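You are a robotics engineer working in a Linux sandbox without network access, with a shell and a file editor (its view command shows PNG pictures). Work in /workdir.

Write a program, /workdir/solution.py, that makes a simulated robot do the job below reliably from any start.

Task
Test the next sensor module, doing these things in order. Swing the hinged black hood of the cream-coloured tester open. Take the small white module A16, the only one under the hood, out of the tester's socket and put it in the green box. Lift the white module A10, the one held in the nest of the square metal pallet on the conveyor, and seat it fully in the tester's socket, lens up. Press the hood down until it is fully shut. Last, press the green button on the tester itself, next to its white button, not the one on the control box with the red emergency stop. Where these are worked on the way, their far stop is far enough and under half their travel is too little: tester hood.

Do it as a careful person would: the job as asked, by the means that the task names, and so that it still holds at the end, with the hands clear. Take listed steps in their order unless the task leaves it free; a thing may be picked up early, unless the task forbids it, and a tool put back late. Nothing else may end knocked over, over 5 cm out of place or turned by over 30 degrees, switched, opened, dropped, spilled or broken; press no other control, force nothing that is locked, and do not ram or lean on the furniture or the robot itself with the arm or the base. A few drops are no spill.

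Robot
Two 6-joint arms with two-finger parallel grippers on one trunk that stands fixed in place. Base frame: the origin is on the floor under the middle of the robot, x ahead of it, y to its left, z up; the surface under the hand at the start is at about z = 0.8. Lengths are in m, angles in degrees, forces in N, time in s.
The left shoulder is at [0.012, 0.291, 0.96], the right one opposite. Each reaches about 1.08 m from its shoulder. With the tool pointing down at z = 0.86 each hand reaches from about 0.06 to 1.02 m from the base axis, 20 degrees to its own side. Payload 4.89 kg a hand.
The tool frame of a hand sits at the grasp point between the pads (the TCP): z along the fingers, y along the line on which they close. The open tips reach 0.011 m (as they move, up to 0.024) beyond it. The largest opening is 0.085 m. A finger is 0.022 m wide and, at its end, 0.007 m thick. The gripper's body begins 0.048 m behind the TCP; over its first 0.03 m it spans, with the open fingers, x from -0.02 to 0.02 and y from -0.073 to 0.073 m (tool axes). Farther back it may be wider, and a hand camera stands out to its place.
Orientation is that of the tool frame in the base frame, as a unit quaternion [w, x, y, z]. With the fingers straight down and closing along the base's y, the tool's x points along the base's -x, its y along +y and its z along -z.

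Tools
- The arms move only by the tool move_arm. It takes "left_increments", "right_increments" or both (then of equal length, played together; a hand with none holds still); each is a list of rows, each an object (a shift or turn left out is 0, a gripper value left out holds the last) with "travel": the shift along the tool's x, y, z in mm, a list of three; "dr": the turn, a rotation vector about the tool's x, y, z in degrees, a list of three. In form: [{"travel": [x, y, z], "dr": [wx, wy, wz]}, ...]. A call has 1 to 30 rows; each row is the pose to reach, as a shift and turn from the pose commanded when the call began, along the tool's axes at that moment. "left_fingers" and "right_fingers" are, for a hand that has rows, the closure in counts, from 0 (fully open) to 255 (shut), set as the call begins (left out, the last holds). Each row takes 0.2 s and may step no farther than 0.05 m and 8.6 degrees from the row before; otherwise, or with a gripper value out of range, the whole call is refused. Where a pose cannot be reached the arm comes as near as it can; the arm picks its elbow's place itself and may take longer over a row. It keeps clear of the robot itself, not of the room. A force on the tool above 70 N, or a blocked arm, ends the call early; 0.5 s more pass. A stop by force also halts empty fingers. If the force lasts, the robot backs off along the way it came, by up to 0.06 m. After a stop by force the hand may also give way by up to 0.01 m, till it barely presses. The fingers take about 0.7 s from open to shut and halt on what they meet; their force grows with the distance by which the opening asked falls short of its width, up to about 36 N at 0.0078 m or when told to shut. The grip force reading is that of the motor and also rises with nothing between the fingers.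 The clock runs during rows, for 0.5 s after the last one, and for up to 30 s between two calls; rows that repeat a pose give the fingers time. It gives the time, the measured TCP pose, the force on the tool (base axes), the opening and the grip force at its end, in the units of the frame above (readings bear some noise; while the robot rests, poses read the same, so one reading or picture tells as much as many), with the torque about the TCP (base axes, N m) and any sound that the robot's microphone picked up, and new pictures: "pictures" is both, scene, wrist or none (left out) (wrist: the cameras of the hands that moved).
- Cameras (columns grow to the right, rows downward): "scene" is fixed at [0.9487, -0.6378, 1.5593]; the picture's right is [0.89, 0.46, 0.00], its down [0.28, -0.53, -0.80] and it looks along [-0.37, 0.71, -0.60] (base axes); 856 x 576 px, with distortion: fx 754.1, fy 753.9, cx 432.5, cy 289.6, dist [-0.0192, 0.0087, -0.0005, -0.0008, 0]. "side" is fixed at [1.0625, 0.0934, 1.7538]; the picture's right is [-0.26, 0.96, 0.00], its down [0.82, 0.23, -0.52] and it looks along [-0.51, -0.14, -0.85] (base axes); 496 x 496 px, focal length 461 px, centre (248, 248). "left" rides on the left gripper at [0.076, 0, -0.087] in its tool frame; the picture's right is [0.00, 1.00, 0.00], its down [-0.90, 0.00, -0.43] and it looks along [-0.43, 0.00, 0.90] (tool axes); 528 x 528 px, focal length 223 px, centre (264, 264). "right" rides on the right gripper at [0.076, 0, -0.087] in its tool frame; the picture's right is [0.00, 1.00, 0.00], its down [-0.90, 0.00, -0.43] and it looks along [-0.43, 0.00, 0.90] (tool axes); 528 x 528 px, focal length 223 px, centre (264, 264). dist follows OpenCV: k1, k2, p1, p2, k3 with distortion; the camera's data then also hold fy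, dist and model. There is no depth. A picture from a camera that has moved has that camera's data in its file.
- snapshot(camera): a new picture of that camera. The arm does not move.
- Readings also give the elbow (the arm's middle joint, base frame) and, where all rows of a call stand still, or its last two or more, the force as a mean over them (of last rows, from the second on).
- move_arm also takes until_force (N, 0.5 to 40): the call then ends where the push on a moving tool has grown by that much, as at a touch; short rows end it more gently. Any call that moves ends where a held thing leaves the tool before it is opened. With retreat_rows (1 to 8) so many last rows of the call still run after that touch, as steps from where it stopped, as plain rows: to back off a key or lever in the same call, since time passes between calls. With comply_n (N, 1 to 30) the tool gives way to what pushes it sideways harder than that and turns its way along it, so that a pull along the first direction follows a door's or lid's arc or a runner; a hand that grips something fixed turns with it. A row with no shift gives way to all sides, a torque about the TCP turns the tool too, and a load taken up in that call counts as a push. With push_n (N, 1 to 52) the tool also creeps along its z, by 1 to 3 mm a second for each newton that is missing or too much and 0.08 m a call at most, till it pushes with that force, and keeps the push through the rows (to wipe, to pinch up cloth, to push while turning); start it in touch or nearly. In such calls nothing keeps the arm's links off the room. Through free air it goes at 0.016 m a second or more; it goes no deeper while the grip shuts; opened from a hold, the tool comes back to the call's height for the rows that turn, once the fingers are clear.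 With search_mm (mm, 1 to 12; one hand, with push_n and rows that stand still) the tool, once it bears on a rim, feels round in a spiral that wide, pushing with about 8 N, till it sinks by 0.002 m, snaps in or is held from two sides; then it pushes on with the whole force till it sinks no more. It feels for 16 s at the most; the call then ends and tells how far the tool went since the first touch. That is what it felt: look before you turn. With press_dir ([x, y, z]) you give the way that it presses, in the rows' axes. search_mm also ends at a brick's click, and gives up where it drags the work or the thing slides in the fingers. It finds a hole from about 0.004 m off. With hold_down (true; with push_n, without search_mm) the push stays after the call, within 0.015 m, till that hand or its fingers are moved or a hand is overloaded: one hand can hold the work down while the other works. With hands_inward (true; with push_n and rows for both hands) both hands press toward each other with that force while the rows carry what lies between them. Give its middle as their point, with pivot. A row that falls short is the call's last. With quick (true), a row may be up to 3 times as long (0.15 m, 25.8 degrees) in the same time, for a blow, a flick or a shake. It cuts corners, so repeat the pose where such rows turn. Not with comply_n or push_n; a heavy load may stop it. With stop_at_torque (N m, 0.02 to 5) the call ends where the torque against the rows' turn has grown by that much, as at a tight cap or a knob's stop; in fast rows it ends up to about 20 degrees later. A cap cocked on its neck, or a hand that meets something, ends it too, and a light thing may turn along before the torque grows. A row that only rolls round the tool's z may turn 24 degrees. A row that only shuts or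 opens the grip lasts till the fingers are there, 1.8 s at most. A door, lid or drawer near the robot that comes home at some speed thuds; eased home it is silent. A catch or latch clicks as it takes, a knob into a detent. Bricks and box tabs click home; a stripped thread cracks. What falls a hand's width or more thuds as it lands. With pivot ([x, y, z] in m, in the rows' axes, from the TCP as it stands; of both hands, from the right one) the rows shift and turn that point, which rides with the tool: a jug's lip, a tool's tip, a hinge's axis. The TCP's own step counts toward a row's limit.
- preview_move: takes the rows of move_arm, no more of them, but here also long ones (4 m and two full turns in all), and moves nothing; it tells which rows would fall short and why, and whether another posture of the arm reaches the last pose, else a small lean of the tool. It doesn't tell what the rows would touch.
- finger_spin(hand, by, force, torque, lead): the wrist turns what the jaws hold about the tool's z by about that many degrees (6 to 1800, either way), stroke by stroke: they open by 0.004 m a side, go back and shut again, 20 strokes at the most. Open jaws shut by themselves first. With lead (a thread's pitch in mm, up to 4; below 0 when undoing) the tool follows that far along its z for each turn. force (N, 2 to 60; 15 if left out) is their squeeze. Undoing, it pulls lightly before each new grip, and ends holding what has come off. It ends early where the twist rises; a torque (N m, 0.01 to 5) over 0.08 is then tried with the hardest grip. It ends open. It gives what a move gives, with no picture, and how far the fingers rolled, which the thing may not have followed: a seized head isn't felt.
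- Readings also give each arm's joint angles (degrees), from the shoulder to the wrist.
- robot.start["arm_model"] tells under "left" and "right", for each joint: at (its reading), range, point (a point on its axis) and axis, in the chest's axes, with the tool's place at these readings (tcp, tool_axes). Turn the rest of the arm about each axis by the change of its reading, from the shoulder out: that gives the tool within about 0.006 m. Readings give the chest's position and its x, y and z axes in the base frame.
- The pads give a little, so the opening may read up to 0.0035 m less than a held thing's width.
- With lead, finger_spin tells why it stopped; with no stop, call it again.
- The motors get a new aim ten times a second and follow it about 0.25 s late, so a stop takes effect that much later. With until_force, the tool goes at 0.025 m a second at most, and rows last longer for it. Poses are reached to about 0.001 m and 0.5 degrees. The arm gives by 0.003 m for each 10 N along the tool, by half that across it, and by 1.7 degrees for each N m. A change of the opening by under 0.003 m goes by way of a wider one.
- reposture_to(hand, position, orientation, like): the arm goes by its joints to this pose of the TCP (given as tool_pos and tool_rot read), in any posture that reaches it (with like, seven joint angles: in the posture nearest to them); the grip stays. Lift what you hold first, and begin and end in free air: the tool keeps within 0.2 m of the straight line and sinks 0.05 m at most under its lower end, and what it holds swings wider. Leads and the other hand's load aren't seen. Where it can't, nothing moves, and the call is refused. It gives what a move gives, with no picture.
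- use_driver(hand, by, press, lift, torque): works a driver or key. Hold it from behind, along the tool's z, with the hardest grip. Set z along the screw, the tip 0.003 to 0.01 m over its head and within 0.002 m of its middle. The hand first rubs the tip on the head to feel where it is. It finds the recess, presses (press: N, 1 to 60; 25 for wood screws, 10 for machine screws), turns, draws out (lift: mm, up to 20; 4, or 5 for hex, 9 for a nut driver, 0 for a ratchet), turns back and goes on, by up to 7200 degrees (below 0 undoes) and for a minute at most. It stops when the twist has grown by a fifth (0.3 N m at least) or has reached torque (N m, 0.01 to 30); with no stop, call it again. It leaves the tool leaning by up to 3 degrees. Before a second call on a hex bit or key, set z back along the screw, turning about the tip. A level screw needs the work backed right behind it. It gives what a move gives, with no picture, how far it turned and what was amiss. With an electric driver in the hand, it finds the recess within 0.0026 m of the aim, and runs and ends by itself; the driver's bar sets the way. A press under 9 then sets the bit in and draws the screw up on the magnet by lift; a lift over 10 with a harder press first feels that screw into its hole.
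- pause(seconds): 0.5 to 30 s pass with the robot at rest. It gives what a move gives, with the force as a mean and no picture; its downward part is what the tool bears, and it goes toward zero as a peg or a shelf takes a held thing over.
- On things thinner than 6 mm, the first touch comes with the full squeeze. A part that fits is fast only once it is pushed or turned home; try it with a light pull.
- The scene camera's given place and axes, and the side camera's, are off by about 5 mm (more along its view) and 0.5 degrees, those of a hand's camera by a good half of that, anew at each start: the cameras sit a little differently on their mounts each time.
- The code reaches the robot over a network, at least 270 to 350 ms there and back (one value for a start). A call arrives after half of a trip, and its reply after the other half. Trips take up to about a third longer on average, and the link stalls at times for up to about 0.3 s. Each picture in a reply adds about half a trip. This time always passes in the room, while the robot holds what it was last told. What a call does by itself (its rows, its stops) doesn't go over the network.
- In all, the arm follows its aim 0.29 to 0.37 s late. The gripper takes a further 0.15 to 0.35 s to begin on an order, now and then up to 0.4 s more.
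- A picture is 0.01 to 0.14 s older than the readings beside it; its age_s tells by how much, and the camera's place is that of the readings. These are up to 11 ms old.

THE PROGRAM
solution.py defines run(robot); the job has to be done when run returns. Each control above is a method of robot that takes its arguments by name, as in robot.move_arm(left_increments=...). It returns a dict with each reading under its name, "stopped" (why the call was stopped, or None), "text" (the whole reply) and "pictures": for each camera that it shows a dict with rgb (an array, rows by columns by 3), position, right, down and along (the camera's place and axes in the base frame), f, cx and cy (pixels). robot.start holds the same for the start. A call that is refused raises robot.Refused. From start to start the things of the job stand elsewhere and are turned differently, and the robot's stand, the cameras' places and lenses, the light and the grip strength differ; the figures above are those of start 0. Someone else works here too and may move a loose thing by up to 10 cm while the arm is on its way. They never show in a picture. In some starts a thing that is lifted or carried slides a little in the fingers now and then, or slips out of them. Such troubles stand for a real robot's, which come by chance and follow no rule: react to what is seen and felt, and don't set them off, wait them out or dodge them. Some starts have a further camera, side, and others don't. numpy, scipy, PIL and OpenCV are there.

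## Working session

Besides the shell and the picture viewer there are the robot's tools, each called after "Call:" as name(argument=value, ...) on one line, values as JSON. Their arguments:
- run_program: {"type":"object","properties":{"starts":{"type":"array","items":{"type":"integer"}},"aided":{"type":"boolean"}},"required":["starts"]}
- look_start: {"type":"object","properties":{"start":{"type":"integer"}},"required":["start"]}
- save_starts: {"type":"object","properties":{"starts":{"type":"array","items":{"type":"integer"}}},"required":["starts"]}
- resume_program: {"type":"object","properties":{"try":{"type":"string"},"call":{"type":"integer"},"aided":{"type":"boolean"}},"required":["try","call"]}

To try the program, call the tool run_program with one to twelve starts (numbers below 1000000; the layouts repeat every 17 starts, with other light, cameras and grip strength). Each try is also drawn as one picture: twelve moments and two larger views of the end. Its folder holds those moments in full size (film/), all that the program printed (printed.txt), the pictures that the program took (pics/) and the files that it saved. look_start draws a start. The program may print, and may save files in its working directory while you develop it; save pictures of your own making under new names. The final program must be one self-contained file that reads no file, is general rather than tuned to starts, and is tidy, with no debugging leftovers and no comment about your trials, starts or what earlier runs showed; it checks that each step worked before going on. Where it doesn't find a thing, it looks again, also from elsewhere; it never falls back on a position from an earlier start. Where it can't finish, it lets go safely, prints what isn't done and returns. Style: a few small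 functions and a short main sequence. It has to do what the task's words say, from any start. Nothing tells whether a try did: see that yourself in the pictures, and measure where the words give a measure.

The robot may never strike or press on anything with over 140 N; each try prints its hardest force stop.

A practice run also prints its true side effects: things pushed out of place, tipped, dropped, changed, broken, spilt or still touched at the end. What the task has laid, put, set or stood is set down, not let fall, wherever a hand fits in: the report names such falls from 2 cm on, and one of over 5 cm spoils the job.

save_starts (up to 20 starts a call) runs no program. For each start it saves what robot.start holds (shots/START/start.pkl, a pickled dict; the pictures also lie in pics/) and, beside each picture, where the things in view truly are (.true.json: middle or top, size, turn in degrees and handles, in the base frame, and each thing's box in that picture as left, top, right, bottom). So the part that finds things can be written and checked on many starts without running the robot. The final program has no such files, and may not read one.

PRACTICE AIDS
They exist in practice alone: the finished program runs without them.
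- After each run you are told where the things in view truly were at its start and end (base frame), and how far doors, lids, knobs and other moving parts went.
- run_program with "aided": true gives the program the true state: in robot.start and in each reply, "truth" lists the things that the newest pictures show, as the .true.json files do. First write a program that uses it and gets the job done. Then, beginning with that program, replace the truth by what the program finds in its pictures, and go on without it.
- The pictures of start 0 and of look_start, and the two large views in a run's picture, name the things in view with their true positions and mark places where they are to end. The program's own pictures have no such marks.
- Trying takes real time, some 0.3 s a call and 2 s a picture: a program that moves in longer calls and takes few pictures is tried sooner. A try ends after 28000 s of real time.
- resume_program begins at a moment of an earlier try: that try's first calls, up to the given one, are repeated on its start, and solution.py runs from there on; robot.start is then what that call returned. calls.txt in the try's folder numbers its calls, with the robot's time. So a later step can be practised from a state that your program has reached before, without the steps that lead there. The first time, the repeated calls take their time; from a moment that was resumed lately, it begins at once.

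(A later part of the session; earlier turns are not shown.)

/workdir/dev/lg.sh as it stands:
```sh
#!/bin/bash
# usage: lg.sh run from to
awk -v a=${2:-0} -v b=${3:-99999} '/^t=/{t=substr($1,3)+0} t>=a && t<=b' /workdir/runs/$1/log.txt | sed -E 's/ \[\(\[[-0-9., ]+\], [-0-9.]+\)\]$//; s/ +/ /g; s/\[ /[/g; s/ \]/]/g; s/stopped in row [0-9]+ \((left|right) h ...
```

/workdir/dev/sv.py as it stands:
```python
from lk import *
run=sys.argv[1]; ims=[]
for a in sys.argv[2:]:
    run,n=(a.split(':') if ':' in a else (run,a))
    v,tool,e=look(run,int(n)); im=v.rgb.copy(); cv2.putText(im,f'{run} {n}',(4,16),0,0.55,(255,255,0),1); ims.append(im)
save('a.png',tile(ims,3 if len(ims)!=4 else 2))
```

```bash
cd /workdir/dev; ./lg.sh 013_start30 66 335 150 | grep -v "^t=.*err \[[-0-9. ]*\] \[[-0-9. ]*\] F \[[-0. 0-9,]*\] w 0.085[0-9] $" | head -120
```

```text
t=66.6 r [0.6227 -0.0052 0.8708] err [-0.1 -0.1 0.1] [0. 0.1 0.] F [0.0, -0.4, 0.1] w 0.0458 
t=69.0 r [0.6226 -0.0053 0.8709] err [0. -0.1 0.3] [0. 0. 0.] F [0.1, -1.7, 0.4] w 0.0342 
< close_on True
 LOOK 7 [([0.6, -0.6, 13.2], [0.622, -0.006, 0.858], -90.0, 0)]
 LOAD [-1. 0. -0.] [0.1 0. 14.2]
t=71.4 r [0.6226 -0.0053 0.8829] err [-1. 0.3 0.2] [0. 0. 0.] F [-0.7, 0.3, -0.6] w 0.0342 
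< pick None
t=73.2 r [0.6069 -0.0059 0.894] err [-0.2 0.3 -0.1] [0. 0.1 0.1] F [0.4, 0.6, 0.6] w 0.0342 
FORCED DROP [0.607 -0.006 0.894]
t=75.0 r [0.5158 -0.0053 0.894] err [1. 0.1 -1.5] [0.2 -0.1 0.] F [-0.2, 0.6, 0.7] w 0.0598 
t=77.6 r [0.5158 -0.0053 0.894] err [1. 0.2 -1.6] [0.2 -0. 0.] F [-0.6, -0.2, 0.2] w 0.0 
> recover
t=81.3 r [0.6225 -0.006 0.999] err [-2. 2.2 -0.8] [0. 0. 0.] F [0.7, 0.7, 1.0] w 0.0848 
> inspect
t=85.3 r [0.6227 -0.0052 0.935] err [-0. 1.2 1.2] [0.1 -0.1 -0.3] F [-0.3, 0.2, -0.8] w 0.0848 
 LOOK 8 [([60.9, 0.5, 85.1], [0.562, -0.003, 0.851], -95.0, 90)]
t=89.2 r [0.5777 -0.0052 0.935] err [1.4 -0.4 0.9] [0.1 -0.1 -0.3] F [-0.7, 0.5, 0.3] w 0.0848 
 LOOK 9 [([17.3, 2.3, 84.9], [0.562, -0.003, 0.851], -95.0, 90)]
 FIT ['MODULE'] [0.6317 -0.0022 0.857] yaw -176.1 tilt 102 score 0.39 from [0.623 -0.005 0.857]
 FIT ['MODULE'] [0.6303 -0.0037 0.857] yaw -177.7 tilt 125 score 0.42 from [0.623 -0.005 0.857]
t=98.7 r [0.6227 -0.0052 0.935] err [-0. 0.8 1.5] [-0.1 0.2 -0.2] F [0.0, 0.5, 0.0] w 0.0848 
 LOOK 10 [([-1.3, 60.3, 85.8], [0.562, -0.003, 0.851], -95.0, 90)]
t=102.4 r [0.6227 -0.0502 0.935] err [-0.3 1.3 1.5] [-0.1 0.2 -0.2] F [0.1, 0.1, 0.2] w 0.0848 
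 LOOK 11 [([-45.9, 60.2, 85.7], [0.562, -0.003, 0.851], -95.0, 90)]
 FIT ['MODULE'] [0.6221 -0.0009 0.857] yaw 168.7 tilt 121 score 0.42 from [0.623 -0.005 0.857]
 FIT ['MODULE'] [0.6255 -0.0022 0.857] yaw 24.1 tilt 103 score 0.39 from [0.623 -0.005 0.857]
t=114.7 r [0.6227 -0.0052 0.935] err [-0.3 0.8 0.2] [0. 0.2 0.2] F [-0.6, -0.4, 0.1] w 0.0848 
 LOOK 12 [([1.6, -60.2, 84.4], [0.562, -0.003, 0.851], -95.0, 90)]
t=118.4 r [0.6227 0.0398 0.935] err [-2. 0.7 1.4] [0. 0.2 0.2] F [-0.4, -0.9, 0.0] w 0.0848 
 LOOK 13 [([-43.3, -58.6, 85.6], [0.562, -0.003, 0.851], -95.0, 90), ([326.9, 219.1, -27.2], [0.839, 0.368, 0.963], -90.0, 0)]
 FIT ['MODULE'] [0.6186 -0.0082 0.857] yaw -170.4 tilt 119 score 0.47 from [0.623 -0.005 0.857]
 FIT ['MODULE'] [0.6202 -0.0072 0.857] yaw -178.9 tilt 102 score 0.43 from [0.623 -0.005 0.857]
< inspect raised Lost('the module is not to be seen')
t=129.7 r [0.6225 -0.006 0.999] err [-0.6 0.4 1.1] [0. 0. -0.1] F [0.1, 1.0, -0.6] w 0.0848 
 LOOK 14 [([59.9, 2.1, 149.1], [0.562, -0.003, 0.851], -95.0, 90)]
 FIT ['MODULE'] [0.5636 -0.0025 0.853] yaw -4.6 tilt 96 score 0.72 from [0.557 -0.006 0.853]
 FIT ['MODULE'] [0.619 0. 0.853] yaw -175.3 tilt 155 score 0.42 from [0.617 -0.006 0.853]
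 FIT ['MODULE'] [0.5259 -0.0455 0.853] yaw -63.2 tilt 90 score 0.27 from [0.532 -0.03 0.853]
 FIT ['MODULE'] [0.5885 -0.0076 0.853] yaw 171.5 tilt 87 score 0.38 from [0.583 0.019 0.853]
> is_new
< is_new True
t=141.7 r [0.6225 -0.006 0.999] err [-0.6 0.4 1.1] [0. 0. -0.1] F [-0.3, -0.2, 0.4] w 0.0848 
> inspect
t=146.6 r [0.5636 -0.0025 0.931] err [-1.6 -0.8 2.] [-0. 0. 0.1] F [-0.4, -0.1, 0.5] w 0.0848 
 LOOK 15 [([-0.0, 0.3, 82.0], [0.562, -0.003, 0.851], -95.0, 90)]
t=150.4 r [0.5186 -0.0025 0.931] err [-1.1 -0.6 1.2] [-0. 0. 0.1] F [0.6, -0.2, 0.0] w 0.0848 
 LOOK 16 [([-44.5, 0.0, 81.2], [0.562, -0.003, 0.851], -95.0, 90)]
 FIT ['MODULE'] [0.5616 -0.0024 0.853] yaw -1.1 tilt 93 score 0.75 from [0.564 -0.003 0.853]
 FIT ['MODULE'] [0.5607 -0.0032 0.853] yaw -6.1 tilt 89 score 0.72 from [0.564 -0.003 0.853]
< inspect [0.5627 -0.003 0.8505] yaw -4.3 tilt 90.1 head -4 score 0.72
> is_new
< is_new True
< recover [0.5627 -0.003 0.8505] yaw -4.3 tilt 90.1 head -4 score 0.72
t=160.0 r [0.5186 -0.0025 0.971] err [-0.5 -0.2 1.2] [-0. 0. 0.1] F [-0.3, -0.2, -0.6] w 0.0848 
t=162.2 r [0.409 0.0229 0.93] err [-0.3 -0.7 0.9] [-0. 0. 0.1] F [-0.1, -0.4, 0.7] w 0.0848 
 LOOK 17 [([-153.2, -25.5, 79.9], [0.562, -0.003, 0.851], -95.0, 90)]
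 FIT ['BOX'] [0.379 0.0227 0.8] yaw -87.8 tilt 0 score 0.88 from [0.409 0.023 0.8]
t=165.7 r [0.5627 -0.003 0.9705] err [-1.7 0.6 1.4] [-0. 0. 0.1] F [-0.9, 0.3, 0.1] w 0.0848 
> pick
> close_on
t=168.9 r [0.5627 -0.003 0.9262] err [-0.9 0.5 0.3] [-0.1 0.2 -0.1] F [0.1, 0.1, 0.4] w 0.0848 
t=171.5 r [0.5627 -0.003 0.8962] err [0.1 1. 1.3] [-0.1 0.2 -0.1] F [0.5, 0.1, -0.3] w 0.0456 
t=173.1 r [0.5627 -0.003 0.8962] err [-0.5 0.2 0.4] [-0.1 0.2 -0.1] F [0.4, -0.2, 0.3] w 0.0456 
t=175.0 r [0.5627 -0.003 0.8662] err [-1.4 -0.6 17.4] [0. 0.2 -0.1] F [-0.2, 0.1, 1.6] w 0.0456  TOUCH
t=176.6 r [0.5613 -0.0036 0.8851] err [0.1 0.3 -0.7] [-0.1 0. 0.] F [-0.3, 0.0, 0.0] w 0.0456 
t=178.8 r [0.5613 -0.0036 0.9301] err [-0.1 -0.7 1.3] [-0.1 0. 0.] F [0.3, 0.6, 0.7] w 0.0456 
< close_on False
> close_on
t=182.8 r [0.5625 -0.003 0.9262] err [0.4 -1.1 0.3] [-0.2 0. 0.1] F [0.7, 0.0, -0.6] w 0.0456 
t=185.4 r [0.5625 -0.003 0.8962] err [-0.1 -0.3 -0.2] [-0.2 0. 0.1] F [-0.5, -1.2, 0.0] w 0.0389 
t=188.0 r [0.5625 -0.003 0.8662] err [1.9 -0.3 0.8] [-0.2 0. 0.1] F [0.4, 0.4, -0.1] w 0.0389 
t=189.6 r [0.5625 -0.003 0.8662] err [-0.8 -0.7 -0.1] [-0.2 0. 0.1] F [0.0, -0.8, -0.5] w 0.0389 
t=191.2 r [0.5625 -0.003 0.8662] err [0.3 1.2 -0.5] [-0.2 0. 0.1] F [-0.4, 0.2, 0.1] w 0.0389 
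t=193.6 r [0.5628 -0.0018 0.8657] err [0. 0. 0.1] [-0.2 0. 0.1] F [-1.1, 0.0, 0.4] w 0.0 
t=195.8 r [0.5628 -0.0018 0.8657] err [0. 0. 0.1] [-0.2 0. 0.1] F [0.2, 0.0, 0.0] w 0.01 
t=198.0 r [0.5628 -0.0018 0.9107] err [0.6 1.3 -0.6] [-0.1 -0.1 0.1] F [0.0, 0.9, 0.6] w 0.01 
< close_on raised Lost('the fingers have missed the module')
< pick raised Lost('the fingers have missed the module')
> recover
t=202.6 r [0.6225 -0.006 0.999] err [-0.7 0.3 0.6] [0.1 -0.2 0.] F [-0.9, 0.2, -0.7] w 0.0847 
> inspect
t=207.7 r [0.5627 -0.003 0.9285] err [-0.3 0.9 1.1] [0.1 -0.2 0.2] F [0.0, -0.4, 0.4] w 0.0847 
 LOOK 18 [([6.6, 30.0, 78.6], [0.556, 0.028, 0.851], -96.0, 90)]
t=211.4 r [0.5177 -0.003 0.9285] err [0.4 0.6 1.4] [0.1 -0.2 0.3] F [-0.1, 0.6, 0.0] w 0.0847 
 LOOK 19 [([-37.8, 30.0, 79.1], [0.556, 0.028, 0.851], -96.0, 90)]
 FIT ['MODULE'] [0.5778 0.0032 0.8505] yaw 0.8 tilt 105 score 0.39 from [0.563 -0.003 0.85]
 FIT ['MODULE'] [0.5708 -0.0131 0.8505] yaw 0.4 tilt 102 score 0.35 from [0.563 -0.003 0.85]
t=222.0 r [0.5627 -0.003 0.9285] err [-0.3 -0.2 0.7] [0.2 -0.2 0.3] F [-0.7, -0.9, 0.5] w 0.0847 
 LOOK 20 [([-31.0, 6.4, 78.3], [0.556, 0.028, 0.851], -96.0, 90)]
t=225.7 r [0.5627 -0.048 0.9285] err [-0.2 0.9 -0.2] [0.2 -0.2 0.3] F [0.0, 0.8, 0.4] w 0.0847 
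 LOOK 21 [([-74.9, 6.3, 77.5], [0.556, 0.028, 0.851], -96.0, 90)]
 FIT ['MODULE'] [0.5677 0.0136 0.8505] yaw -7.8 tilt 91 score 0.40 from [0.563 -0.003 0.85]
 FIT ['MODULE'] [0.5555 0.0257 0.8505] yaw -6.0 tilt 90 score 0.60 from [0.563 -0.003 0.85]
< inspect [0.5554 0.0284 0.8461] yaw -6.1 tilt 89.8 head -7 score 0.58
> is_new
< is_new True
< recover [0.5554 0.0284 0.8461] yaw -6.1 tilt 89.8 head -7 score 0.58
t=235.1 r [0.5627 -0.048 0.9685] err [-2.3 -0.1 0.5] [0.2 -0.2 0.3] F [0.6, 0.4, 0.1] w 0.0847 
t=239.1 r [0.409 0.0227 0.93] err [-1.5 -0.3 -0.7] [0.2 -0.3 0.2] F [-0.1, 0.1, 0.2] w 0.0847 
 LOOK 22 [([-148.0, 4.7, 79.2], [0.556, 0.028, 0.851], -96.0, 90)]
 FIT ['BOX'] [0.3788 0.0229 0.8] yaw -87.9 tilt 0 score 0.88 from [0.409 0.023 0.8]
t=242.6 r [0.5554 0.0284 0.9661] err [-1.3 0.1 0.2] [0.2 -0.2 0.2] F [0.2, -1.2, 0.4] w 0.0847 
> pick
> close_on
t=246.0 r [0.5554 0.0284 0.9139] err [-3.2 1.4 0.3] [0.1 -0.1 0.1] F [1.1, -0.3, 0.5] w 0.0847 
t=248.7 r [0.5554 0.0284 0.8839] err [-1.1 0.1 1.4] [-0. -0.1 0.1] F [0.2, -0.3, -0.4] w 0.0413 
t=250.2 r [0.5554 0.0284 0.8839] err [0.2 0.5 -0.6] [-0. -0.1 0.1] F [0.6, -0.5, 0.0] w 0.0413 
t=251.9 r [0.5554 0.0284 0.8839] err [0.9 0. 0.3] [-0. -0.1 0.1] F [0.3, 0.0, -0.1] w 0.0413 
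t=254.2 r [0.5554 0.0284 0.8539] err [-0.8 -1.2 8.4] [0. 0. 0.1] F [-0.1, -1.3, 0.7] w 0.0418  TOUCH
t=255.8 r [0.5546 0.0272 0.8638] err [0.6 0.8 0.5] [-0. -0.1 0.] F [-0.1, -0.4, -0.1] w 0.041 
t=257.9 r [0.5546 0.0272 0.9088] err [0.6 0.9 -0.3] [-0. -0.1 0.] F [0.3, 0.5, -0.3] w 0.041 
< close_on False
> close_on
t=262.0 r [0.5553 0.0284 0.9139] err [0.9 -0.4 -0.] [0.1 -0.2 -0.1] F [0.7, -0.4, 0.8] w 0.041 
t=264.6 r [0.5553 0.0284 0.8839] err [0. 0.5 -0.1] [0.1 -0.2 -0.1] F [-0.9, 0.3, 0.5] w 0.0381 
t=266.8 r [0.5553 0.0284 0.8539] err [-0.6 0. 8.8] [0.1 -0.1 -0.1] F [-0.1, -0.2, 0.8] w 0.0381  TOUCH
t=268.4 r [0.5547 0.0284 0.8642] err [-0.3 -0.2 -0.3] [-0. -0.2 -0.] F [0.7, -0.3, 0.6] w 0.0381 
t=270.6 r [0.5547 0.0284 0.9092] err [-1.4 -0.5 0.1] [0.2 -0.2 0.] F [-0.3, -0.1, -0.4] w 0.0381 
< close_on False
> close_on
```

```bash
cd /workdir/dev; ./lg.sh 013_start30 300 335 170 | head -20; echo; ./lg.sh 013_start27 225 395 150 | grep -E "LOOK|FIT|^<|DROP|TOUCH" | sed -E 's/LOOK ([0-9]+) \[\(\[[^]]*\], /LOOK \1 /' | cut -c1-110 | head -70
```

```text
t=301.5 r [0.5551 0.0306 0.9096] err [-0.3 0. 0.5] [0.1 -0. -0.] F [-0.4, 0.2, -1.1] w 0.0355 
< close_on False
> close_on
t=305.5 r [0.5553 0.0284 0.9139] err [0.1 -1.9 0.6] [0.3 -0. 0.2] F [0.6, 0.6, 0.2] w 0.0351 
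t=308.2 r [0.5553 0.0284 0.8839] err [0.8 -1.9 0.4] [0.3 -0. 0.] F [0.0, -1.1, -0.5] w 0.0322 
t=309.8 r [0.5553 0.0284 0.8839] err [-0.3 0.1 0.2] [0.3 -0. 0.] F [-0.7, 1.1, 0.3] w 0.0322 
t=312.1 r [0.5553 0.0284 0.8539] err [0.4 0.8 9.4] [0.3 -0. 0.] F [-0.8, -0.2, 1.0] w 0.0322  TOUCH
t=313.6 r [0.5557 0.0292 0.8648] err [-0.1 0. -0.3] [-0. -0.2 -0.] F [-0.3, 0.1, 0.4] w 0.0322 
t=315.9 r [0.5557 0.0292 0.9098] err [-0.3 -1.2 0.5] [0. 0. 0.] F [0.4, -0.5, -0.6] w 0.0322 
< close_on False
> close_on
t=320.6 r [0.5553 0.0284 0.9139] err [-2.4 2.3 -0.6] [-0. -0.3 -57.] F [-0.8, -0.5, -0.8] w 0.0322 
t=323.0 r [0.5553 0.0284 0.8839] err [-3. 2.6 1.1] [-0. -0.5 -57.1] F [0.5, -0.2, 1.3] w 0.0322  TOUCH
t=324.8 r [0.5523 0.031 0.8865] err [-0.4 -0.6 0.5] [0.1 0.1 0.] F [0.1, -0.2, 0.1] w 0.0322 
t=327.1 r [0.5523 0.031 0.9315] err [0.2 -0.5 -0.9] [0.1 0.1 0.] F [1.1, 1.5, 0.7] w 0.0322 
< close_on False
< pick raised Lost('there is no room for the fingers beside the module')
> recover
t=328.9 r [0.6225 -0.006 0.999] err [-70.2 38.1 -1.3] [0.2 -0.6 -152.9] F [0.4, -0.2, 0.9] w 0.0854 
< recover raised Unfinished('the arm does not reach its goal')

< close_on True
 LOOK 25 [0.839, 0.318, 0.963], -91.0, 0)]
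< pick None
FORCED DROP [0.798 0.337 1.014]
< carry_to_tester raised Lost('forced')
 LOOK 26 [0.793, 0.349, 0.984], -89.0, 0)]
 LOOK 27 [0.793, 0.349, 0.984], -89.0, 0)]
 FIT ['MODULE'] [0.8499 0.3177 0.962] yaw 179.2 tilt 103 score 0.46 from [0.84 0.318 0.962]
 FIT ['MODULE'] [0.836 0.3102 0.962] yaw -0.0 tilt 87 score 0.36 from [0.84 0.318 0.962]
 LOOK 28 [0.793, 0.349, 0.984], -89.0, 0)]
 LOOK 29 [0.793, 0.349, 0.984], -89.0, 0)]
 FIT ['MODULE'] [0.8375 0.2971 0.962] yaw -18.6 tilt 100 score 0.34 from [0.84 0.318 0.962]
 FIT ['MODULE'] [0.8259 0.3299 0.962] yaw 174.0 tilt 10 score 0.25 from [0.84 0.318 0.962]
 LOOK 30 [0.793, 0.349, 0.984], -89.0, 0)]
 LOOK 31 [0.793, 0.349, 0.984], -89.0, 0)]
 FIT ['MODULE'] [0.8481 0.3137 0.962] yaw 2.3 tilt 98 score 0.40 from [0.84 0.318 0.962]
 FIT ['MODULE'] [0.8477 0.3166 0.962] yaw 1.1 tilt 96 score 0.40 from [0.84 0.318 0.962]
< inspect raised Lost('the module is not to be seen')
 LOOK 32 [0.793, 0.349, 0.984], -89.0, 0)]
 FIT ['MODULE'] [0.8039 0.3502 0.962] yaw 1.4 tilt 9 score 0.44 from [0.805 0.359 0.962]
 FIT ['MODULE'] [0.8422 0.2944 0.962] yaw -37.1 tilt 95 score 0.41 from [0.835 0.313 0.962]
 FIT ['MODULE'] [0.7548 0.1832 0.962] yaw -0.1 tilt 110 score 0.38 from [0.749 0.184 0.962]
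 FIT ['MODULE'] [0.7547 0.1613 0.962] yaw 0.3 tilt 110 score 0.39 from [0.744 0.149 0.962]
 LOOK 33 [0.793, 0.349, 0.984], -89.0, 0)]
 LOOK 34 []
 FIT ['MODULE'] [0.2002 0.2129 0.812] yaw -109.7 tilt 137 score 0.36 from [0.194 0.202 0.812]
 FIT ['MODULE'] [0.4445 0.0913 0.812] yaw -57.5 tilt 137 score 0.39 from [0.438 0.076 0.812]
 LOOK 35 [0.392, 0.061, 0.818], -90.0, 0)]
 LOOK 36 [0.392, 0.061, 0.818], -90.0, 0)]
 FIT ['MODULE'] [0.4755 -0.0458 0.853] yaw -179.1 tilt 109 score 0.39 from [0.478 -0.045 0.853]
 FIT ['MODULE'] [0.3924 -0.2113 0.812] yaw -59.5 tilt 22 score 0.14 from [0.407 -0.219 0.812]
 FIT ['MODULE'] [0.3692 -0.2465 0.812] yaw 162.7 tilt 132 score 0.14 from [0.372 -0.254 0.812]
 FIT ['MODULE'] [0.4743 -0.0098 0.853] yaw 179.5 tilt 114 score 0.43 from [0.478 -0.005 0.853]
 LOOK 37 [0.392, 0.061, 0.818], -90.0, 0)]
 FIT ['MODULE'] [0.2439 -0.1775 0.812] yaw 170.4 tilt 32 score 0.17 from [0.252 -0.174 0.812]
 FIT ['MODULE'] [0.1877 -0.1267 0.812] yaw -161.9 tilt 143 score 0.42 from [0.202 -0.138 0.812]
 FIT ['MODULE'] [0.2606 -0.0836 0.812] yaw 156.1 tilt 84 score 0.16 from [0.267 -0.099 0.812]
 FIT ['MODULE'] [0.4819 -0.014 0.853] yaw 82.1 tilt 47 score 0.31 from [0.468 0.005 0.853]
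 LOOK 38 [0.793, 0.349, 0.984], -89.0, 0)]
 LOOK 39 [0.793, 0.349, 0.984], -89.0, 0)]
 FIT ['MODULE'] [0.842 0.3189 0.962] yaw 0.1 tilt 102 score 0.37 from [0.84 0.318 0.962]
 FIT ['MODULE'] [0.8474 0.3179 0.962] yaw 179.7 tilt 96 score 0.48 from [0.84 0.318 0.962]
 LOOK 40 [0.793, 0.349, 0.984], -89.0, 0)]
 LOOK 41 [0.793, 0.349, 0.984], -89.0, 0)]
 FIT ['MODULE'] [0.837 0.2968 0.962] yaw -25.2 tilt 99 score 0.36 from [0.84 0.318 0.962]
 FIT ['MODULE'] [0.8256 0.3292 0.962] yaw 178.1 tilt 7 score 0.24 from [0.84 0.318 0.962]
 LOOK 42 [0.793, 0.349, 0.984], -89.0, 0)]
 LOOK 43 [0.793, 0.349, 0.984], -89.0, 0)]
 FIT ['MODULE'] [0.8504 0.3375 0.962] yaw -3.0 tilt 108 score 0.47 from [0.84 0.318 0.962]
 FIT ['MODULE'] [0.8484 0.3212 0.962] yaw 0.0 tilt 98 score 0.40 from [0.84 0.318 0.962]
< inspect raised Lost('the module is not to be seen')
< recover raised Unfinished('the module is lost, or lies where the arm cannot get at it')
```

```bash
cd /workdir/dev; cat lk.py; python3 sv.py 013_start27 26 32 013_start30:18 013_start30:21 013_start33:9 013_start33:10; grep -n "LOOK" ../runs/013_start33/log.txt | head -12 | cut -c1-100; ./lg.sh 013_start30 316 335 260 | head; grep -n "joint" ../runs/013_start30/calls.txt | tail -2 | cut -c1-300; tail -5 ../runs/013_start30/calls.txt | cut -c1-300
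```

```text
import pickle, glob, sys
from vis import *
from common import save
def look(run, n, past=True, kind=View):
    e = pickle.load(open(f'/workdir/runs/{run}/look{n:02d}.pkl','rb'))
    p = dict(e['pic']); p['rgb'] = cv2.imdecode(np.frombuffer(p['rgb'], np.uint8), 1)
    tool = Pose(e['tool'][0], Rotation.from_quat(e['tool'][1]))
    v = kind(p, tool.rot.apply(e['offset'])); v.rgb = p['rgb']
    if not past: v.last_row = v.pixels(tool.at(11,0,22)[None])[1].item()
    return v, tool, e
def ortho(v, pose, hx, hy, res):
    xs, ys = np.arange(-hx, hx+res/2, res), np.arange(-hy, hy+res/2, res)
    P = np.stack([*np.meshgrid(xs, ys, indexing='ij'), np.zeros((len(xs), len(ys)))], -1).reshape(-1,3)*MM
    u, w = v.pixels(pose.pos + pose.rot.apply(P))
    return cv2.remap(v.rgb, u.reshape(len(xs),-1), w.reshape(len(xs),-1), cv2.INTER_CUBIC)
def tile(ims, cols):
    H=max(i.shape[0] for i in ims); W=max(i.shape[1] for i in ims)
    M=np.zeros((-(-len(ims)//cols)*H,cols*W,3),np.uint8)
    for k,i in enumerate(ims): M[k//cols*H:k//cols*H+i.shape[0],k%cols*W:k%cols*W+i.shape[1]]=i
    return M
I = Rotation.identity()

def overlay(v,shape,pose,half=44,size=176,text=''):
    u,w=[int(a.item()) for a in v.pixels(pose.pos[None])]; sc=size/(2*half)
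    big=cv2.copyMakeBorder(v.rgb,200,200,200,200,0)
    im=cv2.resize(big[w+200-half:w+200+half,u+200-half:u+200+half],(size,size),interpolation=cv2.INTER_CUBIC)
    P,c,m=render(shape,pose,v.eye,v.axes[:2],0.00025)
    e=cv2.Canny(c.astype(np.uint8),60,120)>0
    x,y=v.pixels(P[e]); x=((x[0]+.5-u+half)*sc).astype(int); y=((y[0]+.5-w+half)*sc).astype(int); k=(x>=0)&(x<size)&(y>=0)&(y<size)
    im[y[k],x[k]]=(255,0,0); cv2.putText(im,text,(2,12),0,0.42,(255,255,0)); return im
6:  LOOK 0 [] [([0.345, -0.067, 0.817], 67.0)]
8:  LOOK 1 [] [([0.345, -0.067, 0.817], 67.0)]
20:  LOOK 2 [([0.5, 1.3, 55.0], [0.622, -0.055, 0.858], -90.0, 0)] [([0.345, -0.067, 0.817], 67.0)]
22:  LOOK 3 [([0.5, 1.3, 55.0], [0.622, -0.055, 0.858], -90.0, 0)] [([0.345, -0.067, 0.817], 67.0)]
24:  LOOK 4 [([-0.1, 0.2, 139.9], [0.622, -0.055, 0.858], -90.0, 0)] [([0.345, -0.067, 0.817], 67.0)
26:  LOOK 5 [([-221.9, -28.9, 140.6], [0.622, -0.055, 0.858], -90.0, 0)] [([0.345, -0.067, 0.817], 6
28:  LOOK 6 [([-221.3, -31.1, 140.6], [0.622, -0.055, 0.858], -90.0, 0)] [([0.345, -0.067, 0.817], 6
39:  LOOK 7 [([-0.4, -0.3, 13.3], [0.622, -0.056, 0.858], -90.0, 0)] [([0.345, -0.067, 0.817], 67.0)
49:  LOOK 8 [([-102.1, -31.0, 141.8], [0.505, -0.057, 0.858], -64.0, 21)] [([0.345, -0.067, 0.817], 
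57:  LOOK 9 [([4.0, 3.7, 73.2], [0.505, -0.057, 0.858], -64.0, 21)] [([0.345, -0.067, 0.817], 67.0)]
59:  LOOK 10 [([-40.9, 2.7, 73.1], [0.505, -0.057, 0.858], -64.0, 21)] [([0.345, -0.067, 0.817], 67.
68:  LOOK 11 [([-129.8, 11.4, 72.5], [0.505, -0.057, 0.858], -64.0, 21)] [([0.345, -0.067, 0.817], 6
t=320.6 r [0.5553 0.0284 0.9139] err [-2.4 2.3 -0.6] [-0. -0.3 -57.] F [-0.8, -0.5, -0.8] w 0.0322 
t=323.0 r [0.5553 0.0284 0.8839] err [-3. 2.6 1.1] [-0. -0.5 -57.1] F [0.5, -0.2, 1.3] w 0.0322  TOUCH
t=324.8 r [0.5523 0.031 0.8865] err [-0.4 -0.6 0.5] [0.1 0.1 0.] F [0.1, -0.2, 0.1] w 0.0322 
t=327.1 r [0.5523 0.031 0.9315] err [0.2 -0.5 -0.9] [0.1 0.1 0.] F [1.1, 1.5, 0.7] w 0.0322 
< close_on False
< pick raised Lost('there is no room for the fingers beside the module')
> recover
t=328.9 r [0.6225 -0.006 0.999] err [-70.2 38.1 -1.3] [0.2 -0.6 -152.9] F [0.4, -0.2, 0.9] w 0.0854 
< recover raised Unfinished('the arm does not reach its goal')
t=330.7 r [0.6225 -0.006 0.999] err [-70.2 38.1 -1.] [0.3 -0.6 -153.] F [0.0, -0.7, 0.4] w 0.0854 
116 323.0 s move_arm
117 324.8 s move_arm
118 327.1 s move_arm
119 328.9 s move_arm
120 330.7 s move_arm
```

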